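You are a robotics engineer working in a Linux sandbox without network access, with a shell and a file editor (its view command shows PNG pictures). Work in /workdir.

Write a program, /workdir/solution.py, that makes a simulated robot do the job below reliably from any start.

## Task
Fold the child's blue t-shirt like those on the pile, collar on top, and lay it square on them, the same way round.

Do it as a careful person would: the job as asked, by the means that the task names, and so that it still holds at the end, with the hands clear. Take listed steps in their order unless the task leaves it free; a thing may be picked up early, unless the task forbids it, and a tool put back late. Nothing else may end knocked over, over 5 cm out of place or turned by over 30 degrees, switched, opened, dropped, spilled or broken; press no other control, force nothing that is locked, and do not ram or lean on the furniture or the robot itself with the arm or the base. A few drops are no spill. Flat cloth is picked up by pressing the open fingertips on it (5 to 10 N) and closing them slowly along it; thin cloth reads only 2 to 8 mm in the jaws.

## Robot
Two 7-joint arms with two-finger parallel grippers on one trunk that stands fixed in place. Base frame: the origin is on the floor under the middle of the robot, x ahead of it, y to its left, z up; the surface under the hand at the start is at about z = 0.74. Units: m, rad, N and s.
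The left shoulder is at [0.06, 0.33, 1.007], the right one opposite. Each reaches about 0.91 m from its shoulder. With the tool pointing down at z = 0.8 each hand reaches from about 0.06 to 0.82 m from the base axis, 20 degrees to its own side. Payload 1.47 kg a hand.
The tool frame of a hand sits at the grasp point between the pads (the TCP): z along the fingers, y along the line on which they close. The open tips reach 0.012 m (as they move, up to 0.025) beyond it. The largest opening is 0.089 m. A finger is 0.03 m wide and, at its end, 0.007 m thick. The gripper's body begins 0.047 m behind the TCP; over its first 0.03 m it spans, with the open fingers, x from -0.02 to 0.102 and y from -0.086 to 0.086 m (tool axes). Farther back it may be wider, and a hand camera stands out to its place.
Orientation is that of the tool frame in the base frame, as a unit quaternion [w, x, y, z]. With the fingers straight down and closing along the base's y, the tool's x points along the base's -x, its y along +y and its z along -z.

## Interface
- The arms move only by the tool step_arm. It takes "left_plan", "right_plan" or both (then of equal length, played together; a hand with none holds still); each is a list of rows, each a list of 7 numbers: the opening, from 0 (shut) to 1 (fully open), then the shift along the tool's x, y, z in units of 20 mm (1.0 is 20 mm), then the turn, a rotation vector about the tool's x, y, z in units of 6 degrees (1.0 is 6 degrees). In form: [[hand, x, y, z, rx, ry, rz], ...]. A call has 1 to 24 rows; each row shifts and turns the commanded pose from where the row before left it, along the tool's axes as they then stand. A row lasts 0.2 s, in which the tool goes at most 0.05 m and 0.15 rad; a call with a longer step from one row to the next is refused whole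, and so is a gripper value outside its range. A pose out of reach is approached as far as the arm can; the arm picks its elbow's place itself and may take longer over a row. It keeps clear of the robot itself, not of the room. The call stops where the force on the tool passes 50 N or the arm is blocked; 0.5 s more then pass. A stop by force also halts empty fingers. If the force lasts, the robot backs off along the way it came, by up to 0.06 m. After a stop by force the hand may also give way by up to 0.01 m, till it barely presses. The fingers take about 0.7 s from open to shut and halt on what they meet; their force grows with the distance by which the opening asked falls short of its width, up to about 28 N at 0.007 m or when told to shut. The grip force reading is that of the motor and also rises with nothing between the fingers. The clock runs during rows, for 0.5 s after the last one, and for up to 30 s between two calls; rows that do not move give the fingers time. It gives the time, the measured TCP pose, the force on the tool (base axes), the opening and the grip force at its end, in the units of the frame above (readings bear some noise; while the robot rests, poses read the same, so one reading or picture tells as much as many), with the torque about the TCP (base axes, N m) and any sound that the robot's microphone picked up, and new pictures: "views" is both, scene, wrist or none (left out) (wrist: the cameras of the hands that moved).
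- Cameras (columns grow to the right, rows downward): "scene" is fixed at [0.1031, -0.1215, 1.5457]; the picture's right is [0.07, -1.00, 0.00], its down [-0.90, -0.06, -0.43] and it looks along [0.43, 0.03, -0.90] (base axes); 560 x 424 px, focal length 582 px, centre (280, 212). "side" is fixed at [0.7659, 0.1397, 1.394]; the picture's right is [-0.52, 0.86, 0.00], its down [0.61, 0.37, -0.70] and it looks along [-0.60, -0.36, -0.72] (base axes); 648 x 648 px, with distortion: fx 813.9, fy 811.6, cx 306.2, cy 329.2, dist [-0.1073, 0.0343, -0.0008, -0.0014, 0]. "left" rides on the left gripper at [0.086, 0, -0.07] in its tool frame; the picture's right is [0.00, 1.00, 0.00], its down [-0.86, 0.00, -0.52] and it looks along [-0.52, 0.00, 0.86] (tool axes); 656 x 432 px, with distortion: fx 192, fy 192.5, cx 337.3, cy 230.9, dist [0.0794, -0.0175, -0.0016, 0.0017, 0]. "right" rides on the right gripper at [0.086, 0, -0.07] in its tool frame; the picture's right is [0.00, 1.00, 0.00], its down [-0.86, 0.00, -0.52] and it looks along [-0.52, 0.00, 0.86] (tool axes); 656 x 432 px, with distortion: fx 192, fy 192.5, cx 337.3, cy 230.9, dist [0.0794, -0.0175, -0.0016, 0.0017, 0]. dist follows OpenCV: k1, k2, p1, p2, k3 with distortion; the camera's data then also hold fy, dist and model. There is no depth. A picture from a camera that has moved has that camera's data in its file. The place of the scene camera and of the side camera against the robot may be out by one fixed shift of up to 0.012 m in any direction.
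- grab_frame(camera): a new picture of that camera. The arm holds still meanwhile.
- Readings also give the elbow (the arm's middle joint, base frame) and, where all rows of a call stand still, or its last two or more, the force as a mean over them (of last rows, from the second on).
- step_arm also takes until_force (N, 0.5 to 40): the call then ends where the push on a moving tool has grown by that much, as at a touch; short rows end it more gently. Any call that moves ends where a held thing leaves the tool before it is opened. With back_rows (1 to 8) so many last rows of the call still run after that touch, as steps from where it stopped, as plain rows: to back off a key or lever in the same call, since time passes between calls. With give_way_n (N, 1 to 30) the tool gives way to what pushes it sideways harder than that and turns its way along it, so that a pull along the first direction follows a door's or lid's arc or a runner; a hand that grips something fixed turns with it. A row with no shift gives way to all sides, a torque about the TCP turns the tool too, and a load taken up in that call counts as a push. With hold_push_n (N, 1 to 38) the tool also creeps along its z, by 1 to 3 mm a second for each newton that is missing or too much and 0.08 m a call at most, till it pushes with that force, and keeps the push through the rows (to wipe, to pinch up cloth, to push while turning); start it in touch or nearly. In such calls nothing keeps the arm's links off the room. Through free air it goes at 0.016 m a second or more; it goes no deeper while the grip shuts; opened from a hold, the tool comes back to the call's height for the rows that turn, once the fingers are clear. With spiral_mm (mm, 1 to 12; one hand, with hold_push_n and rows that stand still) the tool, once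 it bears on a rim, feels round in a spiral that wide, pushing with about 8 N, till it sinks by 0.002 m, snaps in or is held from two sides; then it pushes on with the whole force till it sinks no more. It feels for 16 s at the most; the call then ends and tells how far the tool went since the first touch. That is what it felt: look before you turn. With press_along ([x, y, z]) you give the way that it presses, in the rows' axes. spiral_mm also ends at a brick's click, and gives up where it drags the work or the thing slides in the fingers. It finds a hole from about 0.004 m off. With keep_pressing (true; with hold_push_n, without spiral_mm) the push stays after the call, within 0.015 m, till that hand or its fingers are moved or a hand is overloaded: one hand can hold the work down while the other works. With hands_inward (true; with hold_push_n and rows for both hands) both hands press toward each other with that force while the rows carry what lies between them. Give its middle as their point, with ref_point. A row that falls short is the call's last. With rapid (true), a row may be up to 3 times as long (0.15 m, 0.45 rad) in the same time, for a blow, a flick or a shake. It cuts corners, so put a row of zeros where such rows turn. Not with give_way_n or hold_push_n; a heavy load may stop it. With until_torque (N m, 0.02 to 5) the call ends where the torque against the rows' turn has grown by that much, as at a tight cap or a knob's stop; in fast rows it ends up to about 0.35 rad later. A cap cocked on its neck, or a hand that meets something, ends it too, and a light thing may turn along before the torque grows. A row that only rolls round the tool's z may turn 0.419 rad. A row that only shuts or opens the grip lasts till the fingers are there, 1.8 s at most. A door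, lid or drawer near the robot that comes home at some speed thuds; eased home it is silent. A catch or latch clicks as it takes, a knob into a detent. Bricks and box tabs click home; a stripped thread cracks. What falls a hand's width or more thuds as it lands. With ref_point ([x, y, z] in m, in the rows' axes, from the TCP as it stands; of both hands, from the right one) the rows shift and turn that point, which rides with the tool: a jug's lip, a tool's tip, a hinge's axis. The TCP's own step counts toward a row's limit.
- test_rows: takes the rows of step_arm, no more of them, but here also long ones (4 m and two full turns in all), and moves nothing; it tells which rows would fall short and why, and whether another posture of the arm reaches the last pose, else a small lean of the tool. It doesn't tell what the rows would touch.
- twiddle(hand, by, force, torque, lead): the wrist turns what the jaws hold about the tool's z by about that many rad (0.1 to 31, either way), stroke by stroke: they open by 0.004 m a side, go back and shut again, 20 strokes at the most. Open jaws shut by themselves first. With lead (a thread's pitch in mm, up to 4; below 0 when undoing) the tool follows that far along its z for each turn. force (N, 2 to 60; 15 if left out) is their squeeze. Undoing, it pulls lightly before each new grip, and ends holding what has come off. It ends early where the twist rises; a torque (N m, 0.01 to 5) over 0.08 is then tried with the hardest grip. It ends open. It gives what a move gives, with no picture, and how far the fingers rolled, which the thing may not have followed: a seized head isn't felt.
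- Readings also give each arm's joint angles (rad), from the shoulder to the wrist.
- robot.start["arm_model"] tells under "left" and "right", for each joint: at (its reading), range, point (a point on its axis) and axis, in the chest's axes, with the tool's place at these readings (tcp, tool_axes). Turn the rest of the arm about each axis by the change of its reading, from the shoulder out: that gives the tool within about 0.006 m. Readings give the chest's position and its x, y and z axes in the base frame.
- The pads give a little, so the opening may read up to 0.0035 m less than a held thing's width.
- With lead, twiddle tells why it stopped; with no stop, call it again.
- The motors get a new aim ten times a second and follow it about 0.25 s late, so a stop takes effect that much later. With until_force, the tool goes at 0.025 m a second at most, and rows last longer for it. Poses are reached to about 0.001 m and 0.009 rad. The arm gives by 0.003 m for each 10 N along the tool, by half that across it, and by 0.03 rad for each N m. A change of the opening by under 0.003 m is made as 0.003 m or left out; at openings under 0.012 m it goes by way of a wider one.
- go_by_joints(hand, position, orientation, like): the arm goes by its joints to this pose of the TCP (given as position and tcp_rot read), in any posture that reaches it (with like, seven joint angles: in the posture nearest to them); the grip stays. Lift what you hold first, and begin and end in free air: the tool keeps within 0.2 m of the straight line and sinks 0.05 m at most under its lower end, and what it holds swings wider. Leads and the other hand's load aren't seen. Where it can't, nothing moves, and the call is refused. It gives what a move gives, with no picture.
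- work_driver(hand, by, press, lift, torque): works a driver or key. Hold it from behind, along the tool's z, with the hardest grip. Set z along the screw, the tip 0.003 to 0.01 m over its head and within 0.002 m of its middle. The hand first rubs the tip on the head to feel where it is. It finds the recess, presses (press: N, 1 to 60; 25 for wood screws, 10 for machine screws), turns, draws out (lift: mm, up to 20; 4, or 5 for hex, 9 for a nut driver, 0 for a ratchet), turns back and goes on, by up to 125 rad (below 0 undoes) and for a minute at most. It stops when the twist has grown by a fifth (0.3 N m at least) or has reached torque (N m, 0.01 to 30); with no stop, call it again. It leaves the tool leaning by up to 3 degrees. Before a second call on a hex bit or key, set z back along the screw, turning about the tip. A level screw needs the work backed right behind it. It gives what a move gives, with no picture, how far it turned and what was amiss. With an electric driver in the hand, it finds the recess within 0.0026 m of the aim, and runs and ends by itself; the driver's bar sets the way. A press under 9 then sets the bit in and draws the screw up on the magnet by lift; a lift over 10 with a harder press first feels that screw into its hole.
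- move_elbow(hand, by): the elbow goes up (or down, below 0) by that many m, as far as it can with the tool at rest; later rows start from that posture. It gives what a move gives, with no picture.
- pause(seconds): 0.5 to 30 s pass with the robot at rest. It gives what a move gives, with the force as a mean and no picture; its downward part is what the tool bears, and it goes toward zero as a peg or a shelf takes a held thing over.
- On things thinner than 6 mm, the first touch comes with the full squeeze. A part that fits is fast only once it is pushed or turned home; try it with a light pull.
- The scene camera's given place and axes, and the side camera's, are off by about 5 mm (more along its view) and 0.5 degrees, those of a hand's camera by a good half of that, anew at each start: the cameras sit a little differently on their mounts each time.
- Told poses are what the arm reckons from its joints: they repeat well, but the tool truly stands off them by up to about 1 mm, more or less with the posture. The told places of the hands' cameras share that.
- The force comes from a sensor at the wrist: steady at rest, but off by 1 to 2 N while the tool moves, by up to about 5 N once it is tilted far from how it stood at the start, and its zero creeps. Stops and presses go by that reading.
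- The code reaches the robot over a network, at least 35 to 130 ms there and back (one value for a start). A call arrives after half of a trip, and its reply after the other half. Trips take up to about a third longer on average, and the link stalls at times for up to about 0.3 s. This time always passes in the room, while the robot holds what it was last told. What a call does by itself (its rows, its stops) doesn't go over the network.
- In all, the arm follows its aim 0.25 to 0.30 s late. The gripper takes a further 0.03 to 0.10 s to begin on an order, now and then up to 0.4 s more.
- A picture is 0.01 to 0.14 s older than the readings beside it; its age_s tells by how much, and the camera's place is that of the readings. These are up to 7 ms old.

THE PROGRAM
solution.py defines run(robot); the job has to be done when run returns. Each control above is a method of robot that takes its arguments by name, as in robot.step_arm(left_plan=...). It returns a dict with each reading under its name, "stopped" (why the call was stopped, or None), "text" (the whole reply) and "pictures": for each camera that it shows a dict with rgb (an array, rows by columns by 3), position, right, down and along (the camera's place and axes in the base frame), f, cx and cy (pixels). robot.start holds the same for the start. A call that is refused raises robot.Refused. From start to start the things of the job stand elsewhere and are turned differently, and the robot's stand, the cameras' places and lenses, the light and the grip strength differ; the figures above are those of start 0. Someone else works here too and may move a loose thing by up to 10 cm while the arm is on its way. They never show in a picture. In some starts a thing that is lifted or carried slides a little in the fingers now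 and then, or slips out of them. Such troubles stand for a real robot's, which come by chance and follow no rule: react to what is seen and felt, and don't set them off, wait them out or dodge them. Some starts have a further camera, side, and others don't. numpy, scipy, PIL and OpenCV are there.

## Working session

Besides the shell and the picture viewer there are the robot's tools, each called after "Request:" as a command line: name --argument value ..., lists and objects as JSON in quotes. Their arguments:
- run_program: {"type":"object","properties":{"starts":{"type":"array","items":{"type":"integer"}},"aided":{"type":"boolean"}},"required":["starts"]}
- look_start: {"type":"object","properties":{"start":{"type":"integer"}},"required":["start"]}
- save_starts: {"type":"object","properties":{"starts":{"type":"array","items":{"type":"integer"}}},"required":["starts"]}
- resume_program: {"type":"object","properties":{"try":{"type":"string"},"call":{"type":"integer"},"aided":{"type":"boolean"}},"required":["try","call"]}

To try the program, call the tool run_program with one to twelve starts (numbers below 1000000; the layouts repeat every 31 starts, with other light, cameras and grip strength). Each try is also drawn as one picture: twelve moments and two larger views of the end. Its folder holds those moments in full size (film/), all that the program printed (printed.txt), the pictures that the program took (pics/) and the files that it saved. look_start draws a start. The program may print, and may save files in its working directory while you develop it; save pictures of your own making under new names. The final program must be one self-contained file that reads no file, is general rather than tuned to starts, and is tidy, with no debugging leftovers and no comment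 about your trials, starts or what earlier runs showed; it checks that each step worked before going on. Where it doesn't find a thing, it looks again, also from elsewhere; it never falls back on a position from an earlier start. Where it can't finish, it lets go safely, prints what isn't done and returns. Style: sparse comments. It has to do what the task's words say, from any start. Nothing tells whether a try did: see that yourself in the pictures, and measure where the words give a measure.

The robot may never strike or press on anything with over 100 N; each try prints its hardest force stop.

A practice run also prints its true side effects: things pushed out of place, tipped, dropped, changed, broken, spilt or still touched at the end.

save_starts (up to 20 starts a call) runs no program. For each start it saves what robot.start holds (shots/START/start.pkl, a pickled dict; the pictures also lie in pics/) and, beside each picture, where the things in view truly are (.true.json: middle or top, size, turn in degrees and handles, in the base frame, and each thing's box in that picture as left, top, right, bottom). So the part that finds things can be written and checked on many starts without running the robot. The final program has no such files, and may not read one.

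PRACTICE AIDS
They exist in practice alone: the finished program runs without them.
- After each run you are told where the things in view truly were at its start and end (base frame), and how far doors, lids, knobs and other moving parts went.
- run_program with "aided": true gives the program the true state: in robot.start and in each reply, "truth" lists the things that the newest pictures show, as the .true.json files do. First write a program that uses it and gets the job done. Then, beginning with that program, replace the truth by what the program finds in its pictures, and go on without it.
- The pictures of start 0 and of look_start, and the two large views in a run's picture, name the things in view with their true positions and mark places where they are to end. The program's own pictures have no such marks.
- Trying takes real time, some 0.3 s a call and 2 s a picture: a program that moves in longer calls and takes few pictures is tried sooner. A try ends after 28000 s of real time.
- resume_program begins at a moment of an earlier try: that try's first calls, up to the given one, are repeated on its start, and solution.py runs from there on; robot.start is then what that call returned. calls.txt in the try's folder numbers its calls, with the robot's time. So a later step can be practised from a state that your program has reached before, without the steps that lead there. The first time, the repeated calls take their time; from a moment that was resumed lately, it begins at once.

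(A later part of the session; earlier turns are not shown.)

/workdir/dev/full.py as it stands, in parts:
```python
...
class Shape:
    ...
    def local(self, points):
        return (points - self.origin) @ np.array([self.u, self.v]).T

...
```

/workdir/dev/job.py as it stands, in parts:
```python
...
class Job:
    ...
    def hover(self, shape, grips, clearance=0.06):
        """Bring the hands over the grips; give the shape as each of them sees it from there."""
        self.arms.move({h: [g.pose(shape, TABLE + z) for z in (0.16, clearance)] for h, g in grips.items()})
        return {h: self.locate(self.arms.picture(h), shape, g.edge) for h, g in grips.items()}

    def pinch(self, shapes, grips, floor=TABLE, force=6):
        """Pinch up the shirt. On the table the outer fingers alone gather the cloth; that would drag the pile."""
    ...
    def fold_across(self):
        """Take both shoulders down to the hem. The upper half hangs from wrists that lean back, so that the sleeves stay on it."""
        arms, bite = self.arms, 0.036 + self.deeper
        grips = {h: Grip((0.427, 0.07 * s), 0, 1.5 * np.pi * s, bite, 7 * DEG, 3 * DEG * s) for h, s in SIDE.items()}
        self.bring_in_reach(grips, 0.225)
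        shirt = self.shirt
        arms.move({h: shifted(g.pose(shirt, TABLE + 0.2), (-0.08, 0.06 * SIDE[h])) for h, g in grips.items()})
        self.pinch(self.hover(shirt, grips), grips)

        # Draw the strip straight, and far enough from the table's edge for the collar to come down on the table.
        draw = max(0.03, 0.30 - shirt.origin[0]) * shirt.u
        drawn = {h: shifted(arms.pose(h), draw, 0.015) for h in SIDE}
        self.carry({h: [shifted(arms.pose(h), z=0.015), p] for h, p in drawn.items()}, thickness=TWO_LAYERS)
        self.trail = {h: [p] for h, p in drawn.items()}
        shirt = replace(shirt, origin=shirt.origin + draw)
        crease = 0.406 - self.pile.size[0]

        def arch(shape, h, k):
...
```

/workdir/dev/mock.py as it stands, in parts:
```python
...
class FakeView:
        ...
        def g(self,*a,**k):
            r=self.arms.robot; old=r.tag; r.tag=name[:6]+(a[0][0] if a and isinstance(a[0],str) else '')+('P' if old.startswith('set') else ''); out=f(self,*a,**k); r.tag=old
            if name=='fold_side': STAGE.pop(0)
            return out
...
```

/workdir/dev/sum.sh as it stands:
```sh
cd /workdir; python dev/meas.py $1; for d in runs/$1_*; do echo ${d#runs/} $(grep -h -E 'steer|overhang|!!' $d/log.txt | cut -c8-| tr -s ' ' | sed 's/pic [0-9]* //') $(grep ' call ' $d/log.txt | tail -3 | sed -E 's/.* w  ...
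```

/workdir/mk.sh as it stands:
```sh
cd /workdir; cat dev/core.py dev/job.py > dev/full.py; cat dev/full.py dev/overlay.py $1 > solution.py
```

```bash
cd /workdir; ls runs | tail -30; ls dev; cat dev/mock.py
```

```text
066_start117
066_start118
066_start119
066_start120
066_start121
066_start131
067_start124
067_start125
067_start126
067_start127
067_start128
067_start129
067_start130
067_start132
067_start133
067_start134
067_start135
067_start143
068_start136
068_start137
068_start138
068_start139
068_start140
068_start141
068_start142
068_start144
068_start145
068_start146
068_start147
068_start174
core.py
core_v1.py
core_v2.py
core_v3.py
core_v4.py
crop.py
e1.py
e10.py
e11.py
e12.py
e13.py
e14.py
e15.py
e16.py
e17.py
e18.py
e19.py
e2.py
e20.py
e21.py
e3.py
e4.py
e5.py
e6.py
e7.py
e8.py
e9.py
ends.py
fits.py
full.py
g3.py
grid.py
hem.py
job.py
job_v1.py
job_v2.py
job_v3.py
job_v4.py
layouts.json
lib0.py
lib1.py
load.py
meas.py
mock.py
mont.py
overlay.py
overview.py
p1.py
p2.py
p3.py
reach.py
res.sh
rr.py
rv.py
seq.py
sheet.py
side.py
sl.sh
stats.py
sum.sh
t.py
t1.py
t2.py
t3.py
t_survey.py
vis.py
# kinematic mock: checks python errors, reach, hand clearance on all layouts
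import sys,json,pickle,importlib.util,numpy as np
from scipy.spatial.transform import Rotation as Rot
spec=importlib.util.spec_from_file_location('sol',sys.argv[1]); S=importlib.util.module_from_spec(spec); sys.modules['sol']=S; spec.loader.exec_module(S)
L=json.load(open('/workdir/dev/layouts.json'))
class R:
    class Refused(Exception): pass
    def __init__(s,n):
        s.start=pickle.load(open(f'/workdir/shots/{n}/start.pkl','rb')); s.r=dict(s.start); s.t=0; s.calls=0; s.gap=(9,''); s.j7=0; s.lean={}
        s.yaw={h:0.0 for h in S.SIDE}; s.tag=''; s.st={}
    def step_arm(s,**kw):
        r=dict(s.r); n=0; s.calls+=1
        n=max(len(kw.get(h+'_plan',[])) for h in S.SIDE); assert 1<=n<=24
        for i in range(n):
            for h in S.SIDE:
                if h+'_plan' not in kw: continue
                row=np.array(kw[h+'_plan'][i]); assert 0<=row[0]<=1 and np.linalg.norm(row[1:4])<=2.5 and np.linalg.norm(row[4:])*6*S.DEG<=0.15,(s.tag,row)
                w,x,y,z=r[h+'_tcp_rot']; A=Rot.from_quat([x,y,z,w]); p=np.array(r[h+'_position'])+A.apply(row[1:4]*0.02); A=A*Rot.from_rotvec(row[4:]*6*S.DEG)
                x,y,z,w=A.as_quat(); r[h+'_tcp_rot']=[w,x,y,z]; r[h+'_position']=p; r[h+'_grip_width']=max(row[0]*0.0888,0.003)
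                M=A.as_matrix(); yw=np.arctan2(-M[0,1],M[1,1]); s.yaw[h]+=S.wrap(yw-s.yaw[h]); o=p-[0.06,0.33*S.SIDE[h],0]
                j=-np.pi+S.SIDE[h]*(s.yaw[h]-np.arctan2(o[1],o[0])); r[h+'_joint angles']=[0]*6+[j]
                if s.calls>2: s.j7=max(s.j7,abs(j))
                if p[2]<0.86: s.lean[s.tag]=max(s.lean.get(s.tag,0),round(np.degrees(np.arccos(min(1,-M[2,2])))))
                r[h+'_force']=[0,0,kw.get('hold_push_n',0)]
            s.arms.reading=r; b=list(s.arms.spheres()); k=len(b)//2; c=np.array([q[0] for q in b]); q=np.array([q[1] for q in b])
            g=(np.linalg.norm(c[:k,None]-c[None,k:],axis=2)-q[:k,None]-q[None,k:]).min()
            if g<0.0 and len(sys.argv)==3: print(s.tag,s.calls,i,[np.round(r[h+"_position"],2).tolist() for h in S.SIDE],[round(s.yaw[h],1) for h in S.SIDE],round(g,3))
            s.st[s.tag]=min(s.st.get(s.tag,999),round(g*1000))
        s.t+=n*0.2+0.5; r['stopped']=None; s.r=r; return r
    def go_by_joints(s,**k): return s.r
    def grab_frame(s,camera): return {'pictures':{camera:{}}}
class FakeView:
    def __init__(s,p,h,sl=0): pass
    def search(s,shape,*a): return S.replace(shape,origin=PILE[0],angle=PILE[1]) if abs(shape.size[0]-0.22)<0.05 else shape
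    def fit(s,shape,*a,**k): return shape
    def find(s,shape,*a,**k):
        global HEM
        if len(shape.outline)!=len(S.PACKET) and shape.outline is not STAGE[0]: return None
        if HEM: shape=S.replace(shape,origin=HEM[0],angle=HEM[1]); HEM=None
        return shape
    def misfit(s,shape,*a,**k): return abs(S.wrap(shape.angle-PILE[1]))
    def matches(s,*a,**k): return True
S.View=FakeView; S.Job.check_in_place=lambda *a:None; S.Job.overhang=lambda *s:(0,0); S.pile_height=lambda *a:0.775
for name in ('find_pile','find_shirt','find_folded','fold_side','fold_across','set_behind_pile','draw_onto_pile','slide'):
    def wrapit(name,f):
        def g(self,*a,**k):
            r=self.arms.robot; old=r.tag; r.tag=name[:6]+(a[0][0] if a and isinstance(a[0],str) else '')+('P' if old.startswith('set') else ''); out=f(self,*a,**k); r.tag=old
            if name=='fold_side': STAGE.pop(0)
            return out
        setattr(S.Job,name,g)
    wrapit(name,getattr(S.Job,name))
for n in (map(int,sys.argv[2:]) if sys.argv[2:] else range(31)):
    l=L[str(n)]; HEM=(np.array(l['hem']),l['a']); PILE=(np.array(l['pc']),l['pa'])
    STAGE=[S.OPEN,S.HALF,S.STRIP]; r=R(n); j=S.Job(r); r.arms=j.arms; r.yaw={h:j.arms.pose(h)[3] for h in S.SIDE}; msg=''
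    try: j.do()
    except S.Trouble as e: msg='TROUBLE %s %s'%(r.tag,e)
    print(n,'t%.0f j7 %.1f'%(r.t,r.j7),'lean',' '.join(f'{k}:{v}' for k,v in r.lean.items() if k),'gap',' '.join(f'{k}:{v}' for k,v in r.st.items() if v<40),msg)
```

```bash
cd /workdir/dev; python e21.py 05 06; cat meas.py; cat g3.py
```

```text
58 wide u v, left u v, right u v
[-2.9  4.  -1.7  0.1  0.4  4.4]
[2.6 4.4 3.2 4.4 3.4 3.7]
l+r [-0.7  2.2] [1.9 3.4] [5.2 9.5]
all [-1.4  2.8] [1.8 3.6] [4.4 9.1]
wide half [-1.8  3.1] [1.8 3.8] [4.3 8.9]
bite 22-28 v 63 w [6.3 4.6 4.1] min [3.1 2.8 2.8] n<3.8: 5 n>5.5 1 11
bite 28-30 v 61 w [6.8 5.  4.3] min [5.2 3.6 0. ] n<3.8: 2 n>5.5 2 11
bite 30-31 v 64 w [5.8 4.3 4.2] min [4.  3.6 3.6] n<3.8: 4 n>5.5 0 11
bite 31-32 v 65 w [6.4 4.5 4.3] min [4.7 3.7 3.7] n<3.8: 2 n>5.5 2 11
bite 32-33 v 67 w [6.2 4.3 4.2] min [3.8 3.5 3.5] n<3.8: 2 n>5.5 1 11
bite 33-34 v 66 w [6.5 4.8 4.5] min [4.  3.5 3.5] n<3.8: 3 n>5.5 2 11
bite 34-35 v 68 w [6.5 5.  4.2] min [3.6 3.5 0. ] n<3.8: 4 n>5.5 3 11
bite 35-35 v 69 w [6.4 5.2 5.1] min [4.  3.6 3.6] n<3.8: 3 n>5.5 6 11
bite 36-36 v 68 w [6.4 5.3 5.1] min [4.  3.5 4. ] n<3.8: 0 n>5.5 4 11
bite 37-38 v 72 w [6.8 6.2 5.7] min [4.7 4.7 4.7] n<3.8: 0 n>5.5 6 11
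bite 38-42 v 71 w [6.7 4.8 4.2] min [6.4 3.7 3.7] n<3.8: 1 n>5.5 0 2
[('068_137r', 24, 54, 2.8), ('067_135r', 28, 61, 3.1), ('067_126l', 30, 64, 0), ('067_126r', 34, 70, 0)]
import sys,glob,re,numpy as np,ast
# meas.py run: truth measures of strip, packet and end state
run=sys.argv[1]
dirs=[f'/workdir/runs/{run}_start{s}' for s in sys.argv[2:]] or sorted(glob.glob(f'/workdir/runs/{run}_*'),key=lambda d:int(d.split('start')[-1]))
def T(l):
    m=re.search(r'own (\[\[.*?\]\]) cor (\[\[.*?\]\]) top (\S+) neck (\[.*?\])',l); return [np.array(ast.literal_eval(x)) for x in m.groups()]
for d in dirs:
    L=open(d+'/log.txt').read().split('\n'); out=d.split('start')[-1].ljust(5); last=None; P=None; st={}; step=''
    for l in L:
        if ' T own' in l: last=T(l)
        m=re.search(r' P \[(.*?)\] (\S+)',l)
        if m: P=np.array([float(x) for x in m.group(1).split(',')])[:2],np.radians(float(m.group(2)))
        for k in ('fold_across','set_behind','draw_onto'):
            if '> '+k in l and k not in st: st[k]=last
    if 'fold_across' in st and st['fold_across']:
        own,cor,top,neck=st['fold_across']; c=cor[np.argsort(cor[:,0])]; h,s=c[:2],c[2:]
        u=neck[:2]-h.mean(0); u/=np.linalg.norm(u); v=np.array([-u[1],u[0]]); f=lambda p:np.round(np.sort((p-neck[:2])@v)*1000).astype(int).tolist()
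        out+=' strip hem %3.0f sh %s own %s top %.0f |'%(np.linalg.norm(h[0]-h[1])*1000,f(s),f(own[:2]),(top-.74)*1000)
    if 'set_behind' in st and st['set_behind']:
        own,cor,top,neck=st['set_behind']; c=cor[np.argsort(cor[:,0])]; f=c[2:]; v=f[0]-f[1]; W=np.linalg.norm(v); v*=np.sign(v[1])/W; u=np.array([v[1],-v[0]])
        out+=' pack W %3.0f L %3.0f over %2.0f neckv %3.0f top %.0f |'%(W*1000,(f.mean(0)-neck[:2])@u*1000,(own[:2].mean(0)-neck[:2])@u*1000,(neck[:2]-f.mean(0))@v*1000,(top-.74)*1000)
    if 'draw_onto' in st and P:
        own,cor,top,neck=last; u=np.array([np.cos(P[1]),np.sin(P[1])]); R=np.array([u,[-u[1],u[0]]]); c=(cor-P[0])@R.T; c=c[np.argsort(c[:,0])]
        c=np.r_[c[:2][np.argsort(c[:2,1])],c[2:][np.argsort(c[2:,1])]]
        out+=' end '+' '.join('%4.0f,%3.0f'%tuple(p*1000) for p in c)+' neck %3.0f,%3.0f top %.0f'%(*((neck[:2]-P[0])@R.T*1000),(top-.782)*1000)
    print(out)
from load import *
import ast
# g3.py run starts: packet, staged, end, all turned collar-up, contrast raised
run=sys.argv[1]; ims=[]
dirs=[glob.glob(f'/workdir/runs/{run}_*')[0]] if 0 else ([glob.glob(f'/workdir/runs/{x}*')[0] for x in sys.argv[1:]] if all(len(x)!=2 for x in sys.argv[2:]) and len(sys.argv)>2 else [f'/workdir/runs/{run}_start{s}' for s in sys.argv[2:]] or sorted(glob.glob(f'/workdir/runs/{run}_*'),key=lambda d:int(d.split('start')[-1])))
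for d in dirs:
    L=open(d+'/log.txt').read().split('\n'); F=fits(d); ks=[]
    for i,l in enumerate(L):
        if '  packet (' in l: ks.append(int(re.search(r'fit (\d+)',L[i-1]).group(1)))
    ks=(ks[:1]+ks[-1:]+[F[-1][1]]) if ks else [F[-1][1]]*3
    for n,k in enumerate(ks):
        f=[x for x in F if x[1]==k][0]; h=0.795 if n==2 else 0.755
        p=pic(d,f[2][0],n==2); c=np.array(f[3:5]); u=S.unit(f[5]*S.DEG); v=S.across(u)
        g=np.mgrid[0:300,0:260]; G=c+((150-g[0])[...,None]*u+(130-g[1])[...,None]*v)*0.001
        old=S.GRID; S.GRID=G; p['hidden']=[]; rgb,w=S.top_view(p,h); S.GRID=old
        m=np.median(rgb[100:200,80:180].reshape(-1,3),axis=0); im=np.uint8(np.clip((rgb-m)*1.8+m*125/m.mean(),0,255))[...,::-1].copy()
        if n==2: cv2.rectangle(im,(130-94,150-114),(130+94,150+114),(0,0,255),1)
        cv2.putText(im,d.split('/')[-1].replace('start',''),(3,16),0,0.6,(0,0,255),2); ims.append(im)
montage(ims,6,'m.png')
```

```bash
cd /workdir; cp dev/core.py dev/core_v5.py; cp dev/job.py dev/job_v5.py
python - <<'E'
p='dev/job.py'; s=open(p).read()
s=s.replace("arms, bite = self.arms, 0.036 + self.deeper\n","arms, bite = self.arms, 0.04 + self.deeper\n")
s=s.replace("""        self.pinch(self.hover(shirt, grips), grips)

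""","""        shapes = self.hover(shirt, grips)
        agreed = np.mean([shape.origin for shape in shapes.values()], axis=0)
        self.pinch(shapes, {h: replace(g, edge=g.edge + shapes[h].local(agreed)) for h, g in grips.items()})

""")
open(p,'w').write(s)
E
sh mk.sh; python dev/mock.py dev/full.py 2>&1 | cut -c1-200
```

```text
0 t129 j7 2.5 lean fold_sr:6 fold_sl:6 slide:0 find_s:0 fold_a:13 slideP:0 draw_o:23 gap fold_a:31 :31 
1 t113 j7 2.5 lean fold_sr:6 fold_sl:6 fold_a:16 slideP:0 draw_o:30 gap fold_a:31 :31 
2 t125 j7 2.5 lean fold_sr:6 fold_sl:6 slide:0 find_s:0 fold_a:13 slideP:0 draw_o:30 gap fold_a:31 :31 
3 t125 j7 2.7 lean fold_sr:6 fold_sl:6 slide:0 find_s:0 fold_a:13 slideP:0 draw_o:23 gap fold_a:31 :31 
4 t115 j7 2.5 lean fold_sr:6 fold_sl:6 fold_a:16 slideP:0 draw_o:27 gap fold_a:31 :31 
5 t114 j7 2.5 lean fold_sr:6 fold_sl:6 fold_a:15 slideP:0 draw_o:29 gap fold_a:31 :31 
6 t126 j7 2.6 lean fold_sr:6 fold_sl:6 slide:0 find_s:0 fold_a:13 slideP:0 draw_o:26 gap fold_a:31 :31 
7 t117 j7 2.9 lean fold_sr:6 fold_sl:6 fold_a:15 slideP:0 draw_o:23 gap fold_a:22 :25 slideP:34 
8 t126 j7 2.5 lean fold_sr:6 fold_sl:6 slide:0 find_s:0 fold_a:13 slideP:0 draw_o:23 gap fold_a:31 :31 
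9 t126 j7 2.5 lean fold_sr:9 fold_sl:6 slide:0 find_s:0 fold_a:13 slideP:0 draw_o:24 gap fold_a:31 :31 
10 t117 j7 2.8 lean fold_sr:6 fold_sl:6 fold_a:15 slideP:2 draw_o:26 gap fold_a:23 :26 
11 t126 j7 2.5 lean fold_sr:6 fold_sl:6 slide:0 find_s:0 fold_a:13 slideP:0 draw_o:23 gap fold_a:31 :31 
12 t114 j7 2.6 lean fold_sr:6 fold_sl:6 fold_a:16 slideP:0 draw_o:30 gap fold_a:26 :31 
13 t139 j7 2.7 lean fold_sr:22 slide:0 find_s:0 fold_sl:6 fold_a:13 slideP:22 draw_o:30 gap fold_a:31 :31 
14 t127 j7 2.5 lean fold_sr:6 fold_sl:6 slide:0 find_s:0 fold_a:13 slideP:0 draw_o:23 gap fold_a:31 :31 
15 t127 j7 2.5 lean fold_sr:10 fold_sl:6 slide:0 find_s:0 fold_a:13 slideP:0 draw_o:23 gap fold_a:31 :31 
16 t114 j7 2.8 lean fold_sr:6 fold_sl:6 fold_a:15 slideP:0 draw_o:26 gap fold_a:21 :24 slideP:39 
17 t126 j7 2.5 lean fold_sr:9 fold_sl:6 slide:0 find_s:0 fold_a:13 slideP:0 draw_o:23 gap fold_a:31 :31 
18 t127 j7 2.5 lean fold_sr:6 fold_sl:6 slide:0 find_s:0 fold_a:13 slideP:0 draw_o:23 gap fold_a:31 :31 
19 t128 j7 2.7 lean fold_sr:6 fold_sl:6 slide:0 find_s:0 fold_a:13 slideP:0 draw_o:23 gap fold_a:31 :31 
20 t113 j7 2.5 lean fold_sr:6 fold_sl:6 fold_a:14 slideP:0 draw_o:25 gap fold_a:31 :31 
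21 t125 j7 2.8 lean fold_sr:7 slide:0 find_s:0 fold_sl:6 fold_a:13 slideP:0 draw_o:23 gap fold_a:31 :31 
22 t124 j7 2.5 lean fold_sr:12 fold_sl:6 slide:0 find_s:0 fold_a:13 slideP:0 draw_o:30 gap fold_a:31 :31 
23 t125 j7 2.5 lean fold_sr:6 fold_sl:6 slide:0 find_s:0 fold_a:13 slideP:0 draw_o:23 gap fold_a:31 :31 
24 t125 j7 2.5 lean fold_sr:6 fold_sl:6 slide:0 find_s:0 fold_a:13 slideP:0 draw_o:30 gap fold_a:31 :31 
25 t130 j7 2.5 lean fold_sr:6 fold_sl:15 slide:0 find_s:0 fold_a:13 slideP:0 draw_o:27 gap fold_a:31 :31 
26 t125 j7 2.5 lean fold_sr:24 fold_sl:6 slide:0 find_s:0 fold_a:13 slideP:0 draw_o:23 gap fold_a:31 :31 
27 t127 j7 2.5 lean fold_sr:17 fold_sl:6 slide:0 find_s:0 fold_a:13 slideP:3 draw_o:27 gap fold_a:31 :31 
28 t115 j7 2.6 lean fold_sr:6 fold_sl:6 fold_a:16 slideP:0 draw_o:25 gap fold_a:26 :29 
29 t125 j7 2.5 lean fold_sr:15 fold_sl:6 slide:0 find_s:0 fold_a:13 slideP:0 draw_o:24 gap fold_a:31 :31 
30 t128 j7 2.5 lean fold_sr:6 fold_sl:6 slide:0 find_s:0 fold_a:13 slideP:0 draw_o:24 gap fold_a:31 :31 
```

Request:
run_program --starts '[137,100,148,149,150,151,152,153,154,155,156,157]' --aided true

```text
start 137: the program ran to its end; ended at 211 s after 128 calls; force stops 0; side effects: none; picture: runs/069_start137/film.png
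truly, at the start (base frame, m): small blue t-shirt middle [0.531, 0.145, 0.742], its own corners (two of the hem, then the upper outer ends) [[0.275, 0.02, 0.742], [0.331, 0.349, 0.742], [0.687, 0.374, 0.743], [0.601, -0.123, 0.743]], the middle of its top edge [0.731, 0.111, 0.742], 100% lying open; folded blue t-shirt middle [0.523, -0.287, 0.771], turned -107.0 degrees; folded blue t-shirt middle [0.532, -0.286, 0.75], turned -109.0 degrees
truly, at the end (base frame, m): small blue t-shirt middle [0.508, -0.279, 0.793], its own corners (two of the hem, then the upper outer ends) [[0.609, -0.27, 0.792], [0.58, -0.345, 0.79], [0.558, -0.251, 0.797], [0.509, -0.331, 0.798]], the middle of its top edge [0.618, -0.303, 0.783], 27% lying open; folded blue t-shirt middle [0.523, -0.287, 0.771], turned -107.0 degrees; folded blue t-shirt middle [0.532, -0.286, 0.75], turned -109.0 degrees

start 100: the program ran to its end; ended at 160 s after 97 calls; force stops 0; side effects: none; picture: runs/069_start100/film.png
truly, at the start (base frame, m): small blue t-shirt middle [0.478, 0.073, 0.742], its own corners (two of the hem, then the upper outer ends) [[0.223, -0.054, 0.742], [0.276, 0.274, 0.742], [0.632, 0.304, 0.743], [0.551, -0.194, 0.743]], the middle of its top edge [0.678, 0.041, 0.742], 100% lying open; folded blue t-shirt middle [0.376, -0.437, 0.771], turned -110.0 degrees; folded blue t-shirt middle [0.385, -0.434, 0.75], turned -113.0 degrees
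truly, at the end (base frame, m): small blue t-shirt middle [0.365, -0.431, 0.793], its own corners (two of the hem, then the upper outer ends) [[0.461, -0.425, 0.791], [0.437, -0.492, 0.791], [0.401, -0.408, 0.786], [0.374, -0.486, 0.796]], the middle of its top edge [0.474, -0.464, 0.783], 28% lying open; folded blue t-shirt middle [0.376, -0.437, 0.771], turned -110.0 degrees; folded blue t-shirt middle [0.385, -0.434, 0.75], turned -113.0 degrees; wash basket middle [0.62, 0.56, 0.782], turned -90.0 degrees

start 148: the program ran to its end; ended at 171 s after 107 calls; force stops 0; side effects: none; picture: runs/069_start148/film.png
truly, at the start (base frame, m): small blue t-shirt middle [0.476, 0.043, 0.742], its own corners (two of the hem, then the upper outer ends) [[0.269, -0.153, 0.742], [0.225, 0.177, 0.742], [0.556, 0.308, 0.743], [0.623, -0.192, 0.743]], the middle of its top edge [0.677, 0.07, 0.742], 100% lying open; folded blue t-shirt middle [0.405, -0.435, 0.771], turned -61.0 degrees; folded blue t-shirt middle [0.411, -0.431, 0.75], turned -64.0 degrees
truly, at the end (base frame, m): small blue t-shirt middle [0.404, -0.434, 0.793], its own corners (two of the hem, then the upper outer ends) [[0.461, -0.351, 0.791], [0.502, -0.429, 0.791], [0.424, -0.377, 0.79], [0.452, -0.464, 0.797]], the middle of its top edge [0.506, -0.385, 0.783], 29% lying open; folded blue t-shirt middle [0.405, -0.435, 0.771], turned -61.0 degrees; folded blue t-shirt middle [0.411, -0.431, 0.75], turned -64.0 degrees; wash basket middle [0.62, 0.56, 0.782], turned -90.0 degrees

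start 149: the program ran to its end; ended at 178 s after 105 calls; force stops 0; side effects: none; picture: runs/069_start149/film.png
truly, at the start (base frame, m): small blue t-shirt middle [0.532, -0.091, 0.742], its own corners (two of the hem, then the upper outer ends) [[0.303, -0.261, 0.742], [0.298, 0.072, 0.742], [0.643, 0.163, 0.743], [0.651, -0.341, 0.743]], the middle of its top edge [0.735, -0.087, 0.742], 100% lying open; folded blue t-shirt middle [0.385, -0.538, 0.771], turned -97.0 degrees; folded blue t-shirt middle [0.395, -0.541, 0.75], turned -99.0 degrees
truly, at the end (base frame, m): small blue t-shirt middle [0.375, -0.534, 0.792], its own corners (two of the hem, then the upper outer ends) [[0.468, -0.505, 0.791], [0.453, -0.58, 0.79], [0.422, -0.498, 0.791], [0.395, -0.585, 0.795]], the middle of its top edge [0.493, -0.544, 0.783], 29% lying open; folded blue t-shirt middle [0.385, -0.538, 0.771], turned -97.0 degrees; folded blue t-shirt middle [0.395, -0.541, 0.75], turned -99.0 degrees

start 150: the program ran to its end; ended at 174 s after 108 calls; force stops 0; side effects: none; picture: runs/069_start150/film.png
truly, at the start (base frame, m): small blue t-shirt middle [0.537, 0.142, 0.742], its own corners (two of the hem, then the upper outer ends) [[0.324, -0.048, 0.742], [0.29, 0.283, 0.742], [0.625, 0.404, 0.743], [0.677, -0.098, 0.743]], the middle of its top edge [0.739, 0.162, 0.742], 100% lying open; folded blue t-shirt middle [0.381, -0.264, 0.771], turned -85.0 degrees; folded blue t-shirt middle [0.393, -0.257, 0.75], turned -88.0 degrees
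truly, at the end (base frame, m): small blue t-shirt middle [0.368, -0.265, 0.794], its own corners (two of the hem, then the upper outer ends) [[0.455, -0.224, 0.79], [0.458, -0.298, 0.79], [0.411, -0.219, 0.796], [0.399, -0.308, 0.795]], the middle of its top edge [0.482, -0.26, 0.783], 27% lying open; folded blue t-shirt middle [0.381, -0.264, 0.771], turned -85.0 degrees; folded blue t-shirt middle [0.393, -0.257, 0.75], turned -88.0 degrees

start 151: the program ran to its end; ended at 175 s after 107 calls; force stops 0; side effects: none; picture: runs/069_start151/film.png
truly, at the start (base frame, m): small blue t-shirt middle [0.478, 0.157, 0.742], its own corners (two of the hem, then the upper outer ends) [[0.275, -0.043, 0.742], [0.223, 0.286, 0.742], [0.552, 0.424, 0.743], [0.631, -0.074, 0.743]], the middle of its top edge [0.678, 0.189, 0.742], 100% lying open; folded blue t-shirt middle [0.459, -0.285, 0.771], turned -104.0 degrees; folded blue t-shirt middle [0.468, -0.285, 0.75], turned -107.0 degrees; wash basket middle [0.62, 0.66, 0.782], turned -90.0 degrees
truly, at the end (base frame, m): small blue t-shirt middle [0.456, -0.283, 0.793], its own corners (two of the hem, then the upper outer ends) [[0.555, -0.275, 0.79], [0.531, -0.341, 0.791], [0.511, -0.248, 0.792], [0.464, -0.338, 0.795]], the middle of its top edge [0.562, -0.315, 0.783], 27% lying open; folded blue t-shirt middle [0.459, -0.285, 0.771], turned -104.0 degrees; folded blue t-shirt middle [0.468, -0.285, 0.75], turned -107.0 degrees

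start 152: the program ran to its end; ended at 173 s after 98 calls; force stops 0; side effects: none; picture: runs/069_start152/film.png
truly, at the start (base frame, m): small blue t-shirt middle [0.459, 0.065, 0.742], its own corners (two of the hem, then the upper outer ends) [[0.229, -0.104, 0.742], [0.226, 0.229, 0.742], [0.571, 0.319, 0.743], [0.576, -0.186, 0.743]], the middle of its top edge [0.662, 0.067, 0.742], 100% lying open; folded blue t-shirt middle [0.399, -0.439, 0.771], turned -79.0 degrees; folded blue t-shirt middle [0.41, -0.427, 0.75], turned -82.0 degrees; wash basket middle [0.62, 0.56, 0.782], turned -90.0 degrees
truly, at the end (base frame, m): small blue t-shirt middle [0.398, -0.442, 0.794], its own corners (two of the hem, then the upper outer ends) [[0.482, -0.392, 0.795], [0.494, -0.457, 0.793], [0.426, -0.395, 0.797], [0.434, -0.48, 0.8]], the middle of its top edge [0.506, -0.424, 0.783], 27% lying open; folded blue t-shirt middle [0.399, -0.439, 0.771], turned -79.0 degrees; folded blue t-shirt middle [0.41, -0.427, 0.75], turned -82.0 degrees; wash basket middle [0.62, 0.56, 0.782], turned -90.0 degrees

start 153: the program ran to its end; ended at 179 s after 106 calls; force stops 0; side effects: none; picture: runs/069_start153/film.png
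truly, at the start (base frame, m): small blue t-shirt middle [0.544, 0.075, 0.742], its own corners (two of the hem, then the upper outer ends) [[0.325, -0.108, 0.742], [0.301, 0.224, 0.742], [0.64, 0.335, 0.743], [0.677, -0.169, 0.743]], the middle of its top edge [0.746, 0.089, 0.742], 100% lying open; folded blue t-shirt middle [0.455, -0.367, 0.771], turned -87.0 degrees; folded blue t-shirt middle [0.466, -0.361, 0.75], turned -90.0 degrees
truly, at the end (base frame, m): small blue t-shirt middle [0.445, -0.372, 0.793], its own corners (two of the hem, then the upper outer ends) [[0.526, -0.324, 0.79], [0.527, -0.396, 0.791], [0.484, -0.325, 0.792], [0.479, -0.419, 0.795]], the middle of its top edge [0.562, -0.368, 0.783], 28% lying open; folded blue t-shirt middle [0.455, -0.367, 0.771], turned -87.0 degrees; folded blue t-shirt middle [0.466, -0.361, 0.75], turned -90.0 degrees

start 154: the program ran to its end; ended at 176 s after 107 calls; force stops 0; side effects: none; picture: runs/069_start154/film.png
truly, at the start (base frame, m): small blue t-shirt middle [0.491, 0.049, 0.742], its own corners (two of the hem, then the upper outer ends) [[0.307, -0.169, 0.742], [0.226, 0.154, 0.742], [0.54, 0.321, 0.742], [0.664, -0.168, 0.743]], the middle of its top edge [0.688, 0.098, 0.742], 100% lying open; folded blue t-shirt middle [0.442, -0.443, 0.771], turned -110.0 degrees; folded blue t-shirt middle [0.452, -0.44, 0.75], turned -113.0 degrees
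truly, at the end (base frame, m): small blue t-shirt middle [0.435, -0.438, 0.793], its own corners (two of the hem, then the upper outer ends) [[0.537, -0.436, 0.791], [0.508, -0.491, 0.791], [0.488, -0.407, 0.792], [0.439, -0.494, 0.796]], the middle of its top edge [0.541, -0.473, 0.783], 27% lying open; folded blue t-shirt middle [0.442, -0.443, 0.771], turned -110.0 degrees; folded blue t-shirt middle [0.452, -0.44, 0.75], turned -113.0 degrees; wash basket middle [0.62, 0.56, 0.782], turned -90.0 degrees

start 155: the program ran to its end; ended at 181 s after 105 calls; force stops 0; side effects: none; picture: runs/069_start155/film.png
truly, at the start (base frame, m): small blue t-shirt middle [0.481, -0.068, 0.742], its own corners (two of the hem, then the upper outer ends) [[0.235, -0.212, 0.742], [0.266, 0.119, 0.742], [0.619, 0.172, 0.743], [0.572, -0.33, 0.743]], the middle of its top edge [0.683, -0.087, 0.742], 100% lying open; folded blue t-shirt middle [0.36, -0.483, 0.771], turned -100.0 degrees; folded blue t-shirt middle [0.37, -0.486, 0.75], turned -103.0 degrees
truly, at the end (base frame, m): small blue t-shirt middle [0.356, -0.475, 0.793], its own corners (two of the hem, then the upper outer ends) [[0.443, -0.439, 0.79], [0.432, -0.525, 0.79], [0.406, -0.442, 0.789], [0.388, -0.522, 0.795]], the middle of its top edge [0.471, -0.492, 0.783], 29% lying open; folded blue t-shirt middle [0.36, -0.483, 0.771], turned -100.0 degrees; folded blue t-shirt middle [0.37, -0.486, 0.75], turned -103.0 degrees; wash basket middle [0.62, 0.46, 0.782], turned -90.0 degrees

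start 156: the program ran to its end; ended at 155 s after 96 calls; force stops 0; side effects: none; picture: runs/069_start156/film.png
truly, at the start (base frame, m): small blue t-shirt middle [0.465, 0.03, 0.742], its own corners (two of the hem, then the upper outer ends) [[0.239, -0.143, 0.742], [0.228, 0.189, 0.742], [0.572, 0.286, 0.743], [0.587, -0.218, 0.743]], the middle of its top edge [0.668, 0.037, 0.742], 100% lying open; folded blue t-shirt middle [0.468, -0.451, 0.771], turned -57.0 degrees; folded blue t-shirt middle [0.473, -0.445, 0.75], turned -59.0 degrees
truly, at the end (base frame, m): small blue t-shirt middle [0.469, -0.452, 0.793], its own corners (two of the hem, then the upper outer ends) [[0.527, -0.37, 0.793], [0.565, -0.436, 0.79], [0.474, -0.394, 0.792], [0.517, -0.478, 0.797]], the middle of its top edge [0.563, -0.394, 0.783], 28% lying open; folded blue t-shirt middle [0.468, -0.451, 0.771], turned -57.0 degrees; folded blue t-shirt middle [0.473, -0.445, 0.75], turned -59.0 degrees

start 157: the program ran to its end; ended at 169 s after 108 calls; force stops 0; side effects: none; picture: runs/069_start157/film.png
truly, at the start (base frame, m): small blue t-shirt middle [0.477, 0.035, 0.742], its own corners (two of the hem, then the upper outer ends) [[0.265, -0.155, 0.742], [0.229, 0.176, 0.742], [0.564, 0.298, 0.743], [0.618, -0.204, 0.743]], the middle of its top edge [0.679, 0.056, 0.742], 100% lying open; folded blue t-shirt middle [0.496, -0.427, 0.771], turned -56.0 degrees; folded blue t-shirt middle [0.501, -0.421, 0.75], turned -59.0 degrees
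truly, at the end (base frame, m): small blue t-shirt middle [0.485, -0.437, 0.792], its own corners (two of the hem, then the upper outer ends) [[0.533, -0.351, 0.791], [0.58, -0.421, 0.79], [0.486, -0.382, 0.793], [0.532, -0.463, 0.796]], the middle of its top edge [0.581, -0.369, 0.783], 30% lying open; folded blue t-shirt middle [0.493, -0.429, 0.771], turned -56.0 degrees; folded blue t-shirt middle [0.498, -0.423, 0.75], turned -59.0 degrees; wash basket middle [0.62, 0.56, 0.782], turned -90.0 degrees
```

```bash
cd /workdir; sh dev/sum.sh 069; cd dev; python e21.py 069
```

```text
100   strip hem 180 sh [-89, 92] own [-30, 28] top 26 | pack W 190 L 220 over 33 neckv  -9 top 31 | end -112,-84 -117, 86   98,-84   88, 92 neck 101,  8 top 37
137   strip hem 187 sh [-82, 97] own [-32, 37] top 20 | pack W 189 L 213 over 26 neckv -13 top 40 | end -116,-77 -116, 87   87,-92   87, 96 neck  96, 12 top 36
148   strip hem 198 sh [-90, 91] own [-45, 43] top 22 | pack W 200 L 219 over 34 neckv   2 top 32 | end -100,-89 -101, 94   96,-99   91,103 neck 113, -5 top 38
149   strip hem 185 sh [-91, 98] own [-40, 30] top 23 | pack W 193 L 219 over 35 neckv -14 top 30 | end -108,-88 -108, 97   96,-91   92, 95 neck 108,  7 top 33
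150   strip hem 185 sh [-92, 90] own [-35, 38] top 25 | pack W 193 L 214 over 31 neckv   6 top 30 | end -110,-82 -114, 88   89,-94   81, 97 neck 101, -5 top 49
151   strip hem 174 sh [-90, 89] own [-36, 33] top 23 | pack W 188 L 210 over 24 neckv   7 top 35 | end -103,-79 -104, 94   96,-91   97, 91 neck 107, -4 top 34
152   strip hem 182 sh [-91, 91] own [-30, 29] top 26 | pack W 190 L 209 over 23 neckv   4 top 34 | end -102,-87 -101, 85  102,-96   92, 94 neck 108, -6 top 37
153   strip hem 181 sh [-92, 91] own [-34, 26] top 24 | pack W 189 L 221 over 37 neckv   1 top 32 | end -114,-88 -115, 77   98,-90   97, 86 neck 107, -7 top 36
154   strip hem 173 sh [-88, 91] own [-31, 23] top 25 | pack W 188 L 210 over 24 neckv  -8 top 35 | end -111,-82 -108, 92   96,-88   91, 95 neck 103,  6 top 33
155   strip hem 189 sh [-91, 91] own [-40, 33] top 23 | pack W 190 L 224 over 42 neckv  10 top 34 | end  -96,-87 -116, 86  104,-86   93,103 neck 111, 10 top 40
156   strip hem 191 sh [-90, 82] own [-35, 40] top 22 | pack W 191 L 216 over 31 neckv  -2 top 34 | end  -97,-87 -101, 89   99,-94   94, 97 neck 111, -4 top 37
157   strip hem 194 sh [-91, 92] own [-42, 37] top 24 | pack W 195 L 217 over 32 neckv -15 top 31 | end -112,-89 -107, 92   99,-92   99, 81 neck 107,  1 top 30
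069_start100 steer 3.1 before 9 true neck [221.0, -8.0] overhang -0.000 0.006 049>043>043> maxmis 0.0
069_start137 steer 4.1 before -8 true neck [212.0, -7.0] overhang -0.007 0.006 076>072>072> maxmis 0.0
069_start148 steer -3.4 before 3 true neck [232.0, -2.0] overhang 0.013 0.011 080>036>036> maxmis 0.004
069_start149 steer -3.7 before -7 true neck [213.0, 8.0] overhang 0.002 0.009 083>072>072> maxmis 0.0
069_start150 steer -5.0 before 7 true neck [208.0, -2.0] overhang -0.003 0.008 072>049>046> maxmis 0.0
069_start151 steer -2.5 before 1 true neck [216.0, -1.0] overhang 0.005 0.010 080>073>073> maxmis 0.0
069_start152 steer 4.5 before -3 true neck [214.0, -9.0] overhang 0.011 0.012 081>068>068> maxmis 0.0
069_start153 steer -0.3 before 0 true neck [220.0, -7.0] overhang 0.002 0.013 081>081>075> maxmis 0.0
069_start154 steer -2.0 before 0 true neck [212.0, 5.0] overhang 0.002 0.007 087>076>076> maxmis 0.0
069_start155 steer 3.2 before -4 true neck [226.0, -7.0] overhang 0.005 0.015 080>040>040> maxmis 0.003
069_start156 steer -7.5 before 4 true neck [232.0, 6.0] overhang 0.009 0.009 064>051>051> maxmis 0.002
069_start157 steer -4.9 before 4 true neck [223.0, 4.0] overhang 0.002 0.009 080>076>076> maxmis 0.001
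12 wide u v, left u v, right u v
[-3.9  2.8 -1.2 -0.8  1.7  3.9]
[2.4 4.9 3.2 2.9 2.7 3.8]
l+r [0.3 1.6] [1.6 2.6] [3.7 6.4]
all [-1.1  2. ] [1.4 3.1] [3.4 7.3]
wide half [-1.8  2.2] [1.6 3.5] [3.3 7.8]
bite 31-31 v 69 w [6.5 4.5 4.2] min [6.5 4.5 4. ] n<3.8: 0 n>5.5 0 2
bite 34-34 v 69 w [6.8 5.7 5.6] min [6.5 4.6 4.6] n<3.8: 0 n>5.5 1 2
bite 35-35 v 69 w [7.2 5.4 4. ] min [6.8 4.2 3.4] n<3.8: 1 n>5.5 0 2
bite 36-36 v 69 w [7. 6. 6.] min [6.4 5.1 5.1] n<3.8: 0 n>5.5 1 2
bite 36-36 v 71 w [6.6 6.  6. ] min [5.5 5.3 5.3] n<3.8: 0 n>5.5 1 2
bite 36-36 v 62 w [7.8 5.4 4.4] min [7.6 4.3 4.3] n<3.8: 0 n>5.5 0 2
bite 36-37 v 71 w [7.5 6.6 5.2] min [7.  6.1 4.3] n<3.8: 0 n>5.5 1 2
bite 37-37 v 68 w [6.8 4.2 4.2] min [6.5 4.  4. ] n<3.8: 0 n>5.5 0 2
bite 38-38 v 68 w [6.6 5.6 5.6] min [6.1 4.8 4.8] n<3.8: 0 n>5.5 1 2
bite 38-38 v 66 w [7.8 5.2 5.2] min [7.2 4.4 4.4] n<3.8: 0 n>5.5 1 2
bite 38-39 v 70 w [7.6 6.8 6.6] min [7.2 6.7 6.4] n<3.8: 0 n>5.5 2 2
bite 39-39 v 68 w [6.8 5.4 5.2] min [5.9 4.  4. ] n<3.8: 0 n>5.5 1 2
[]
```

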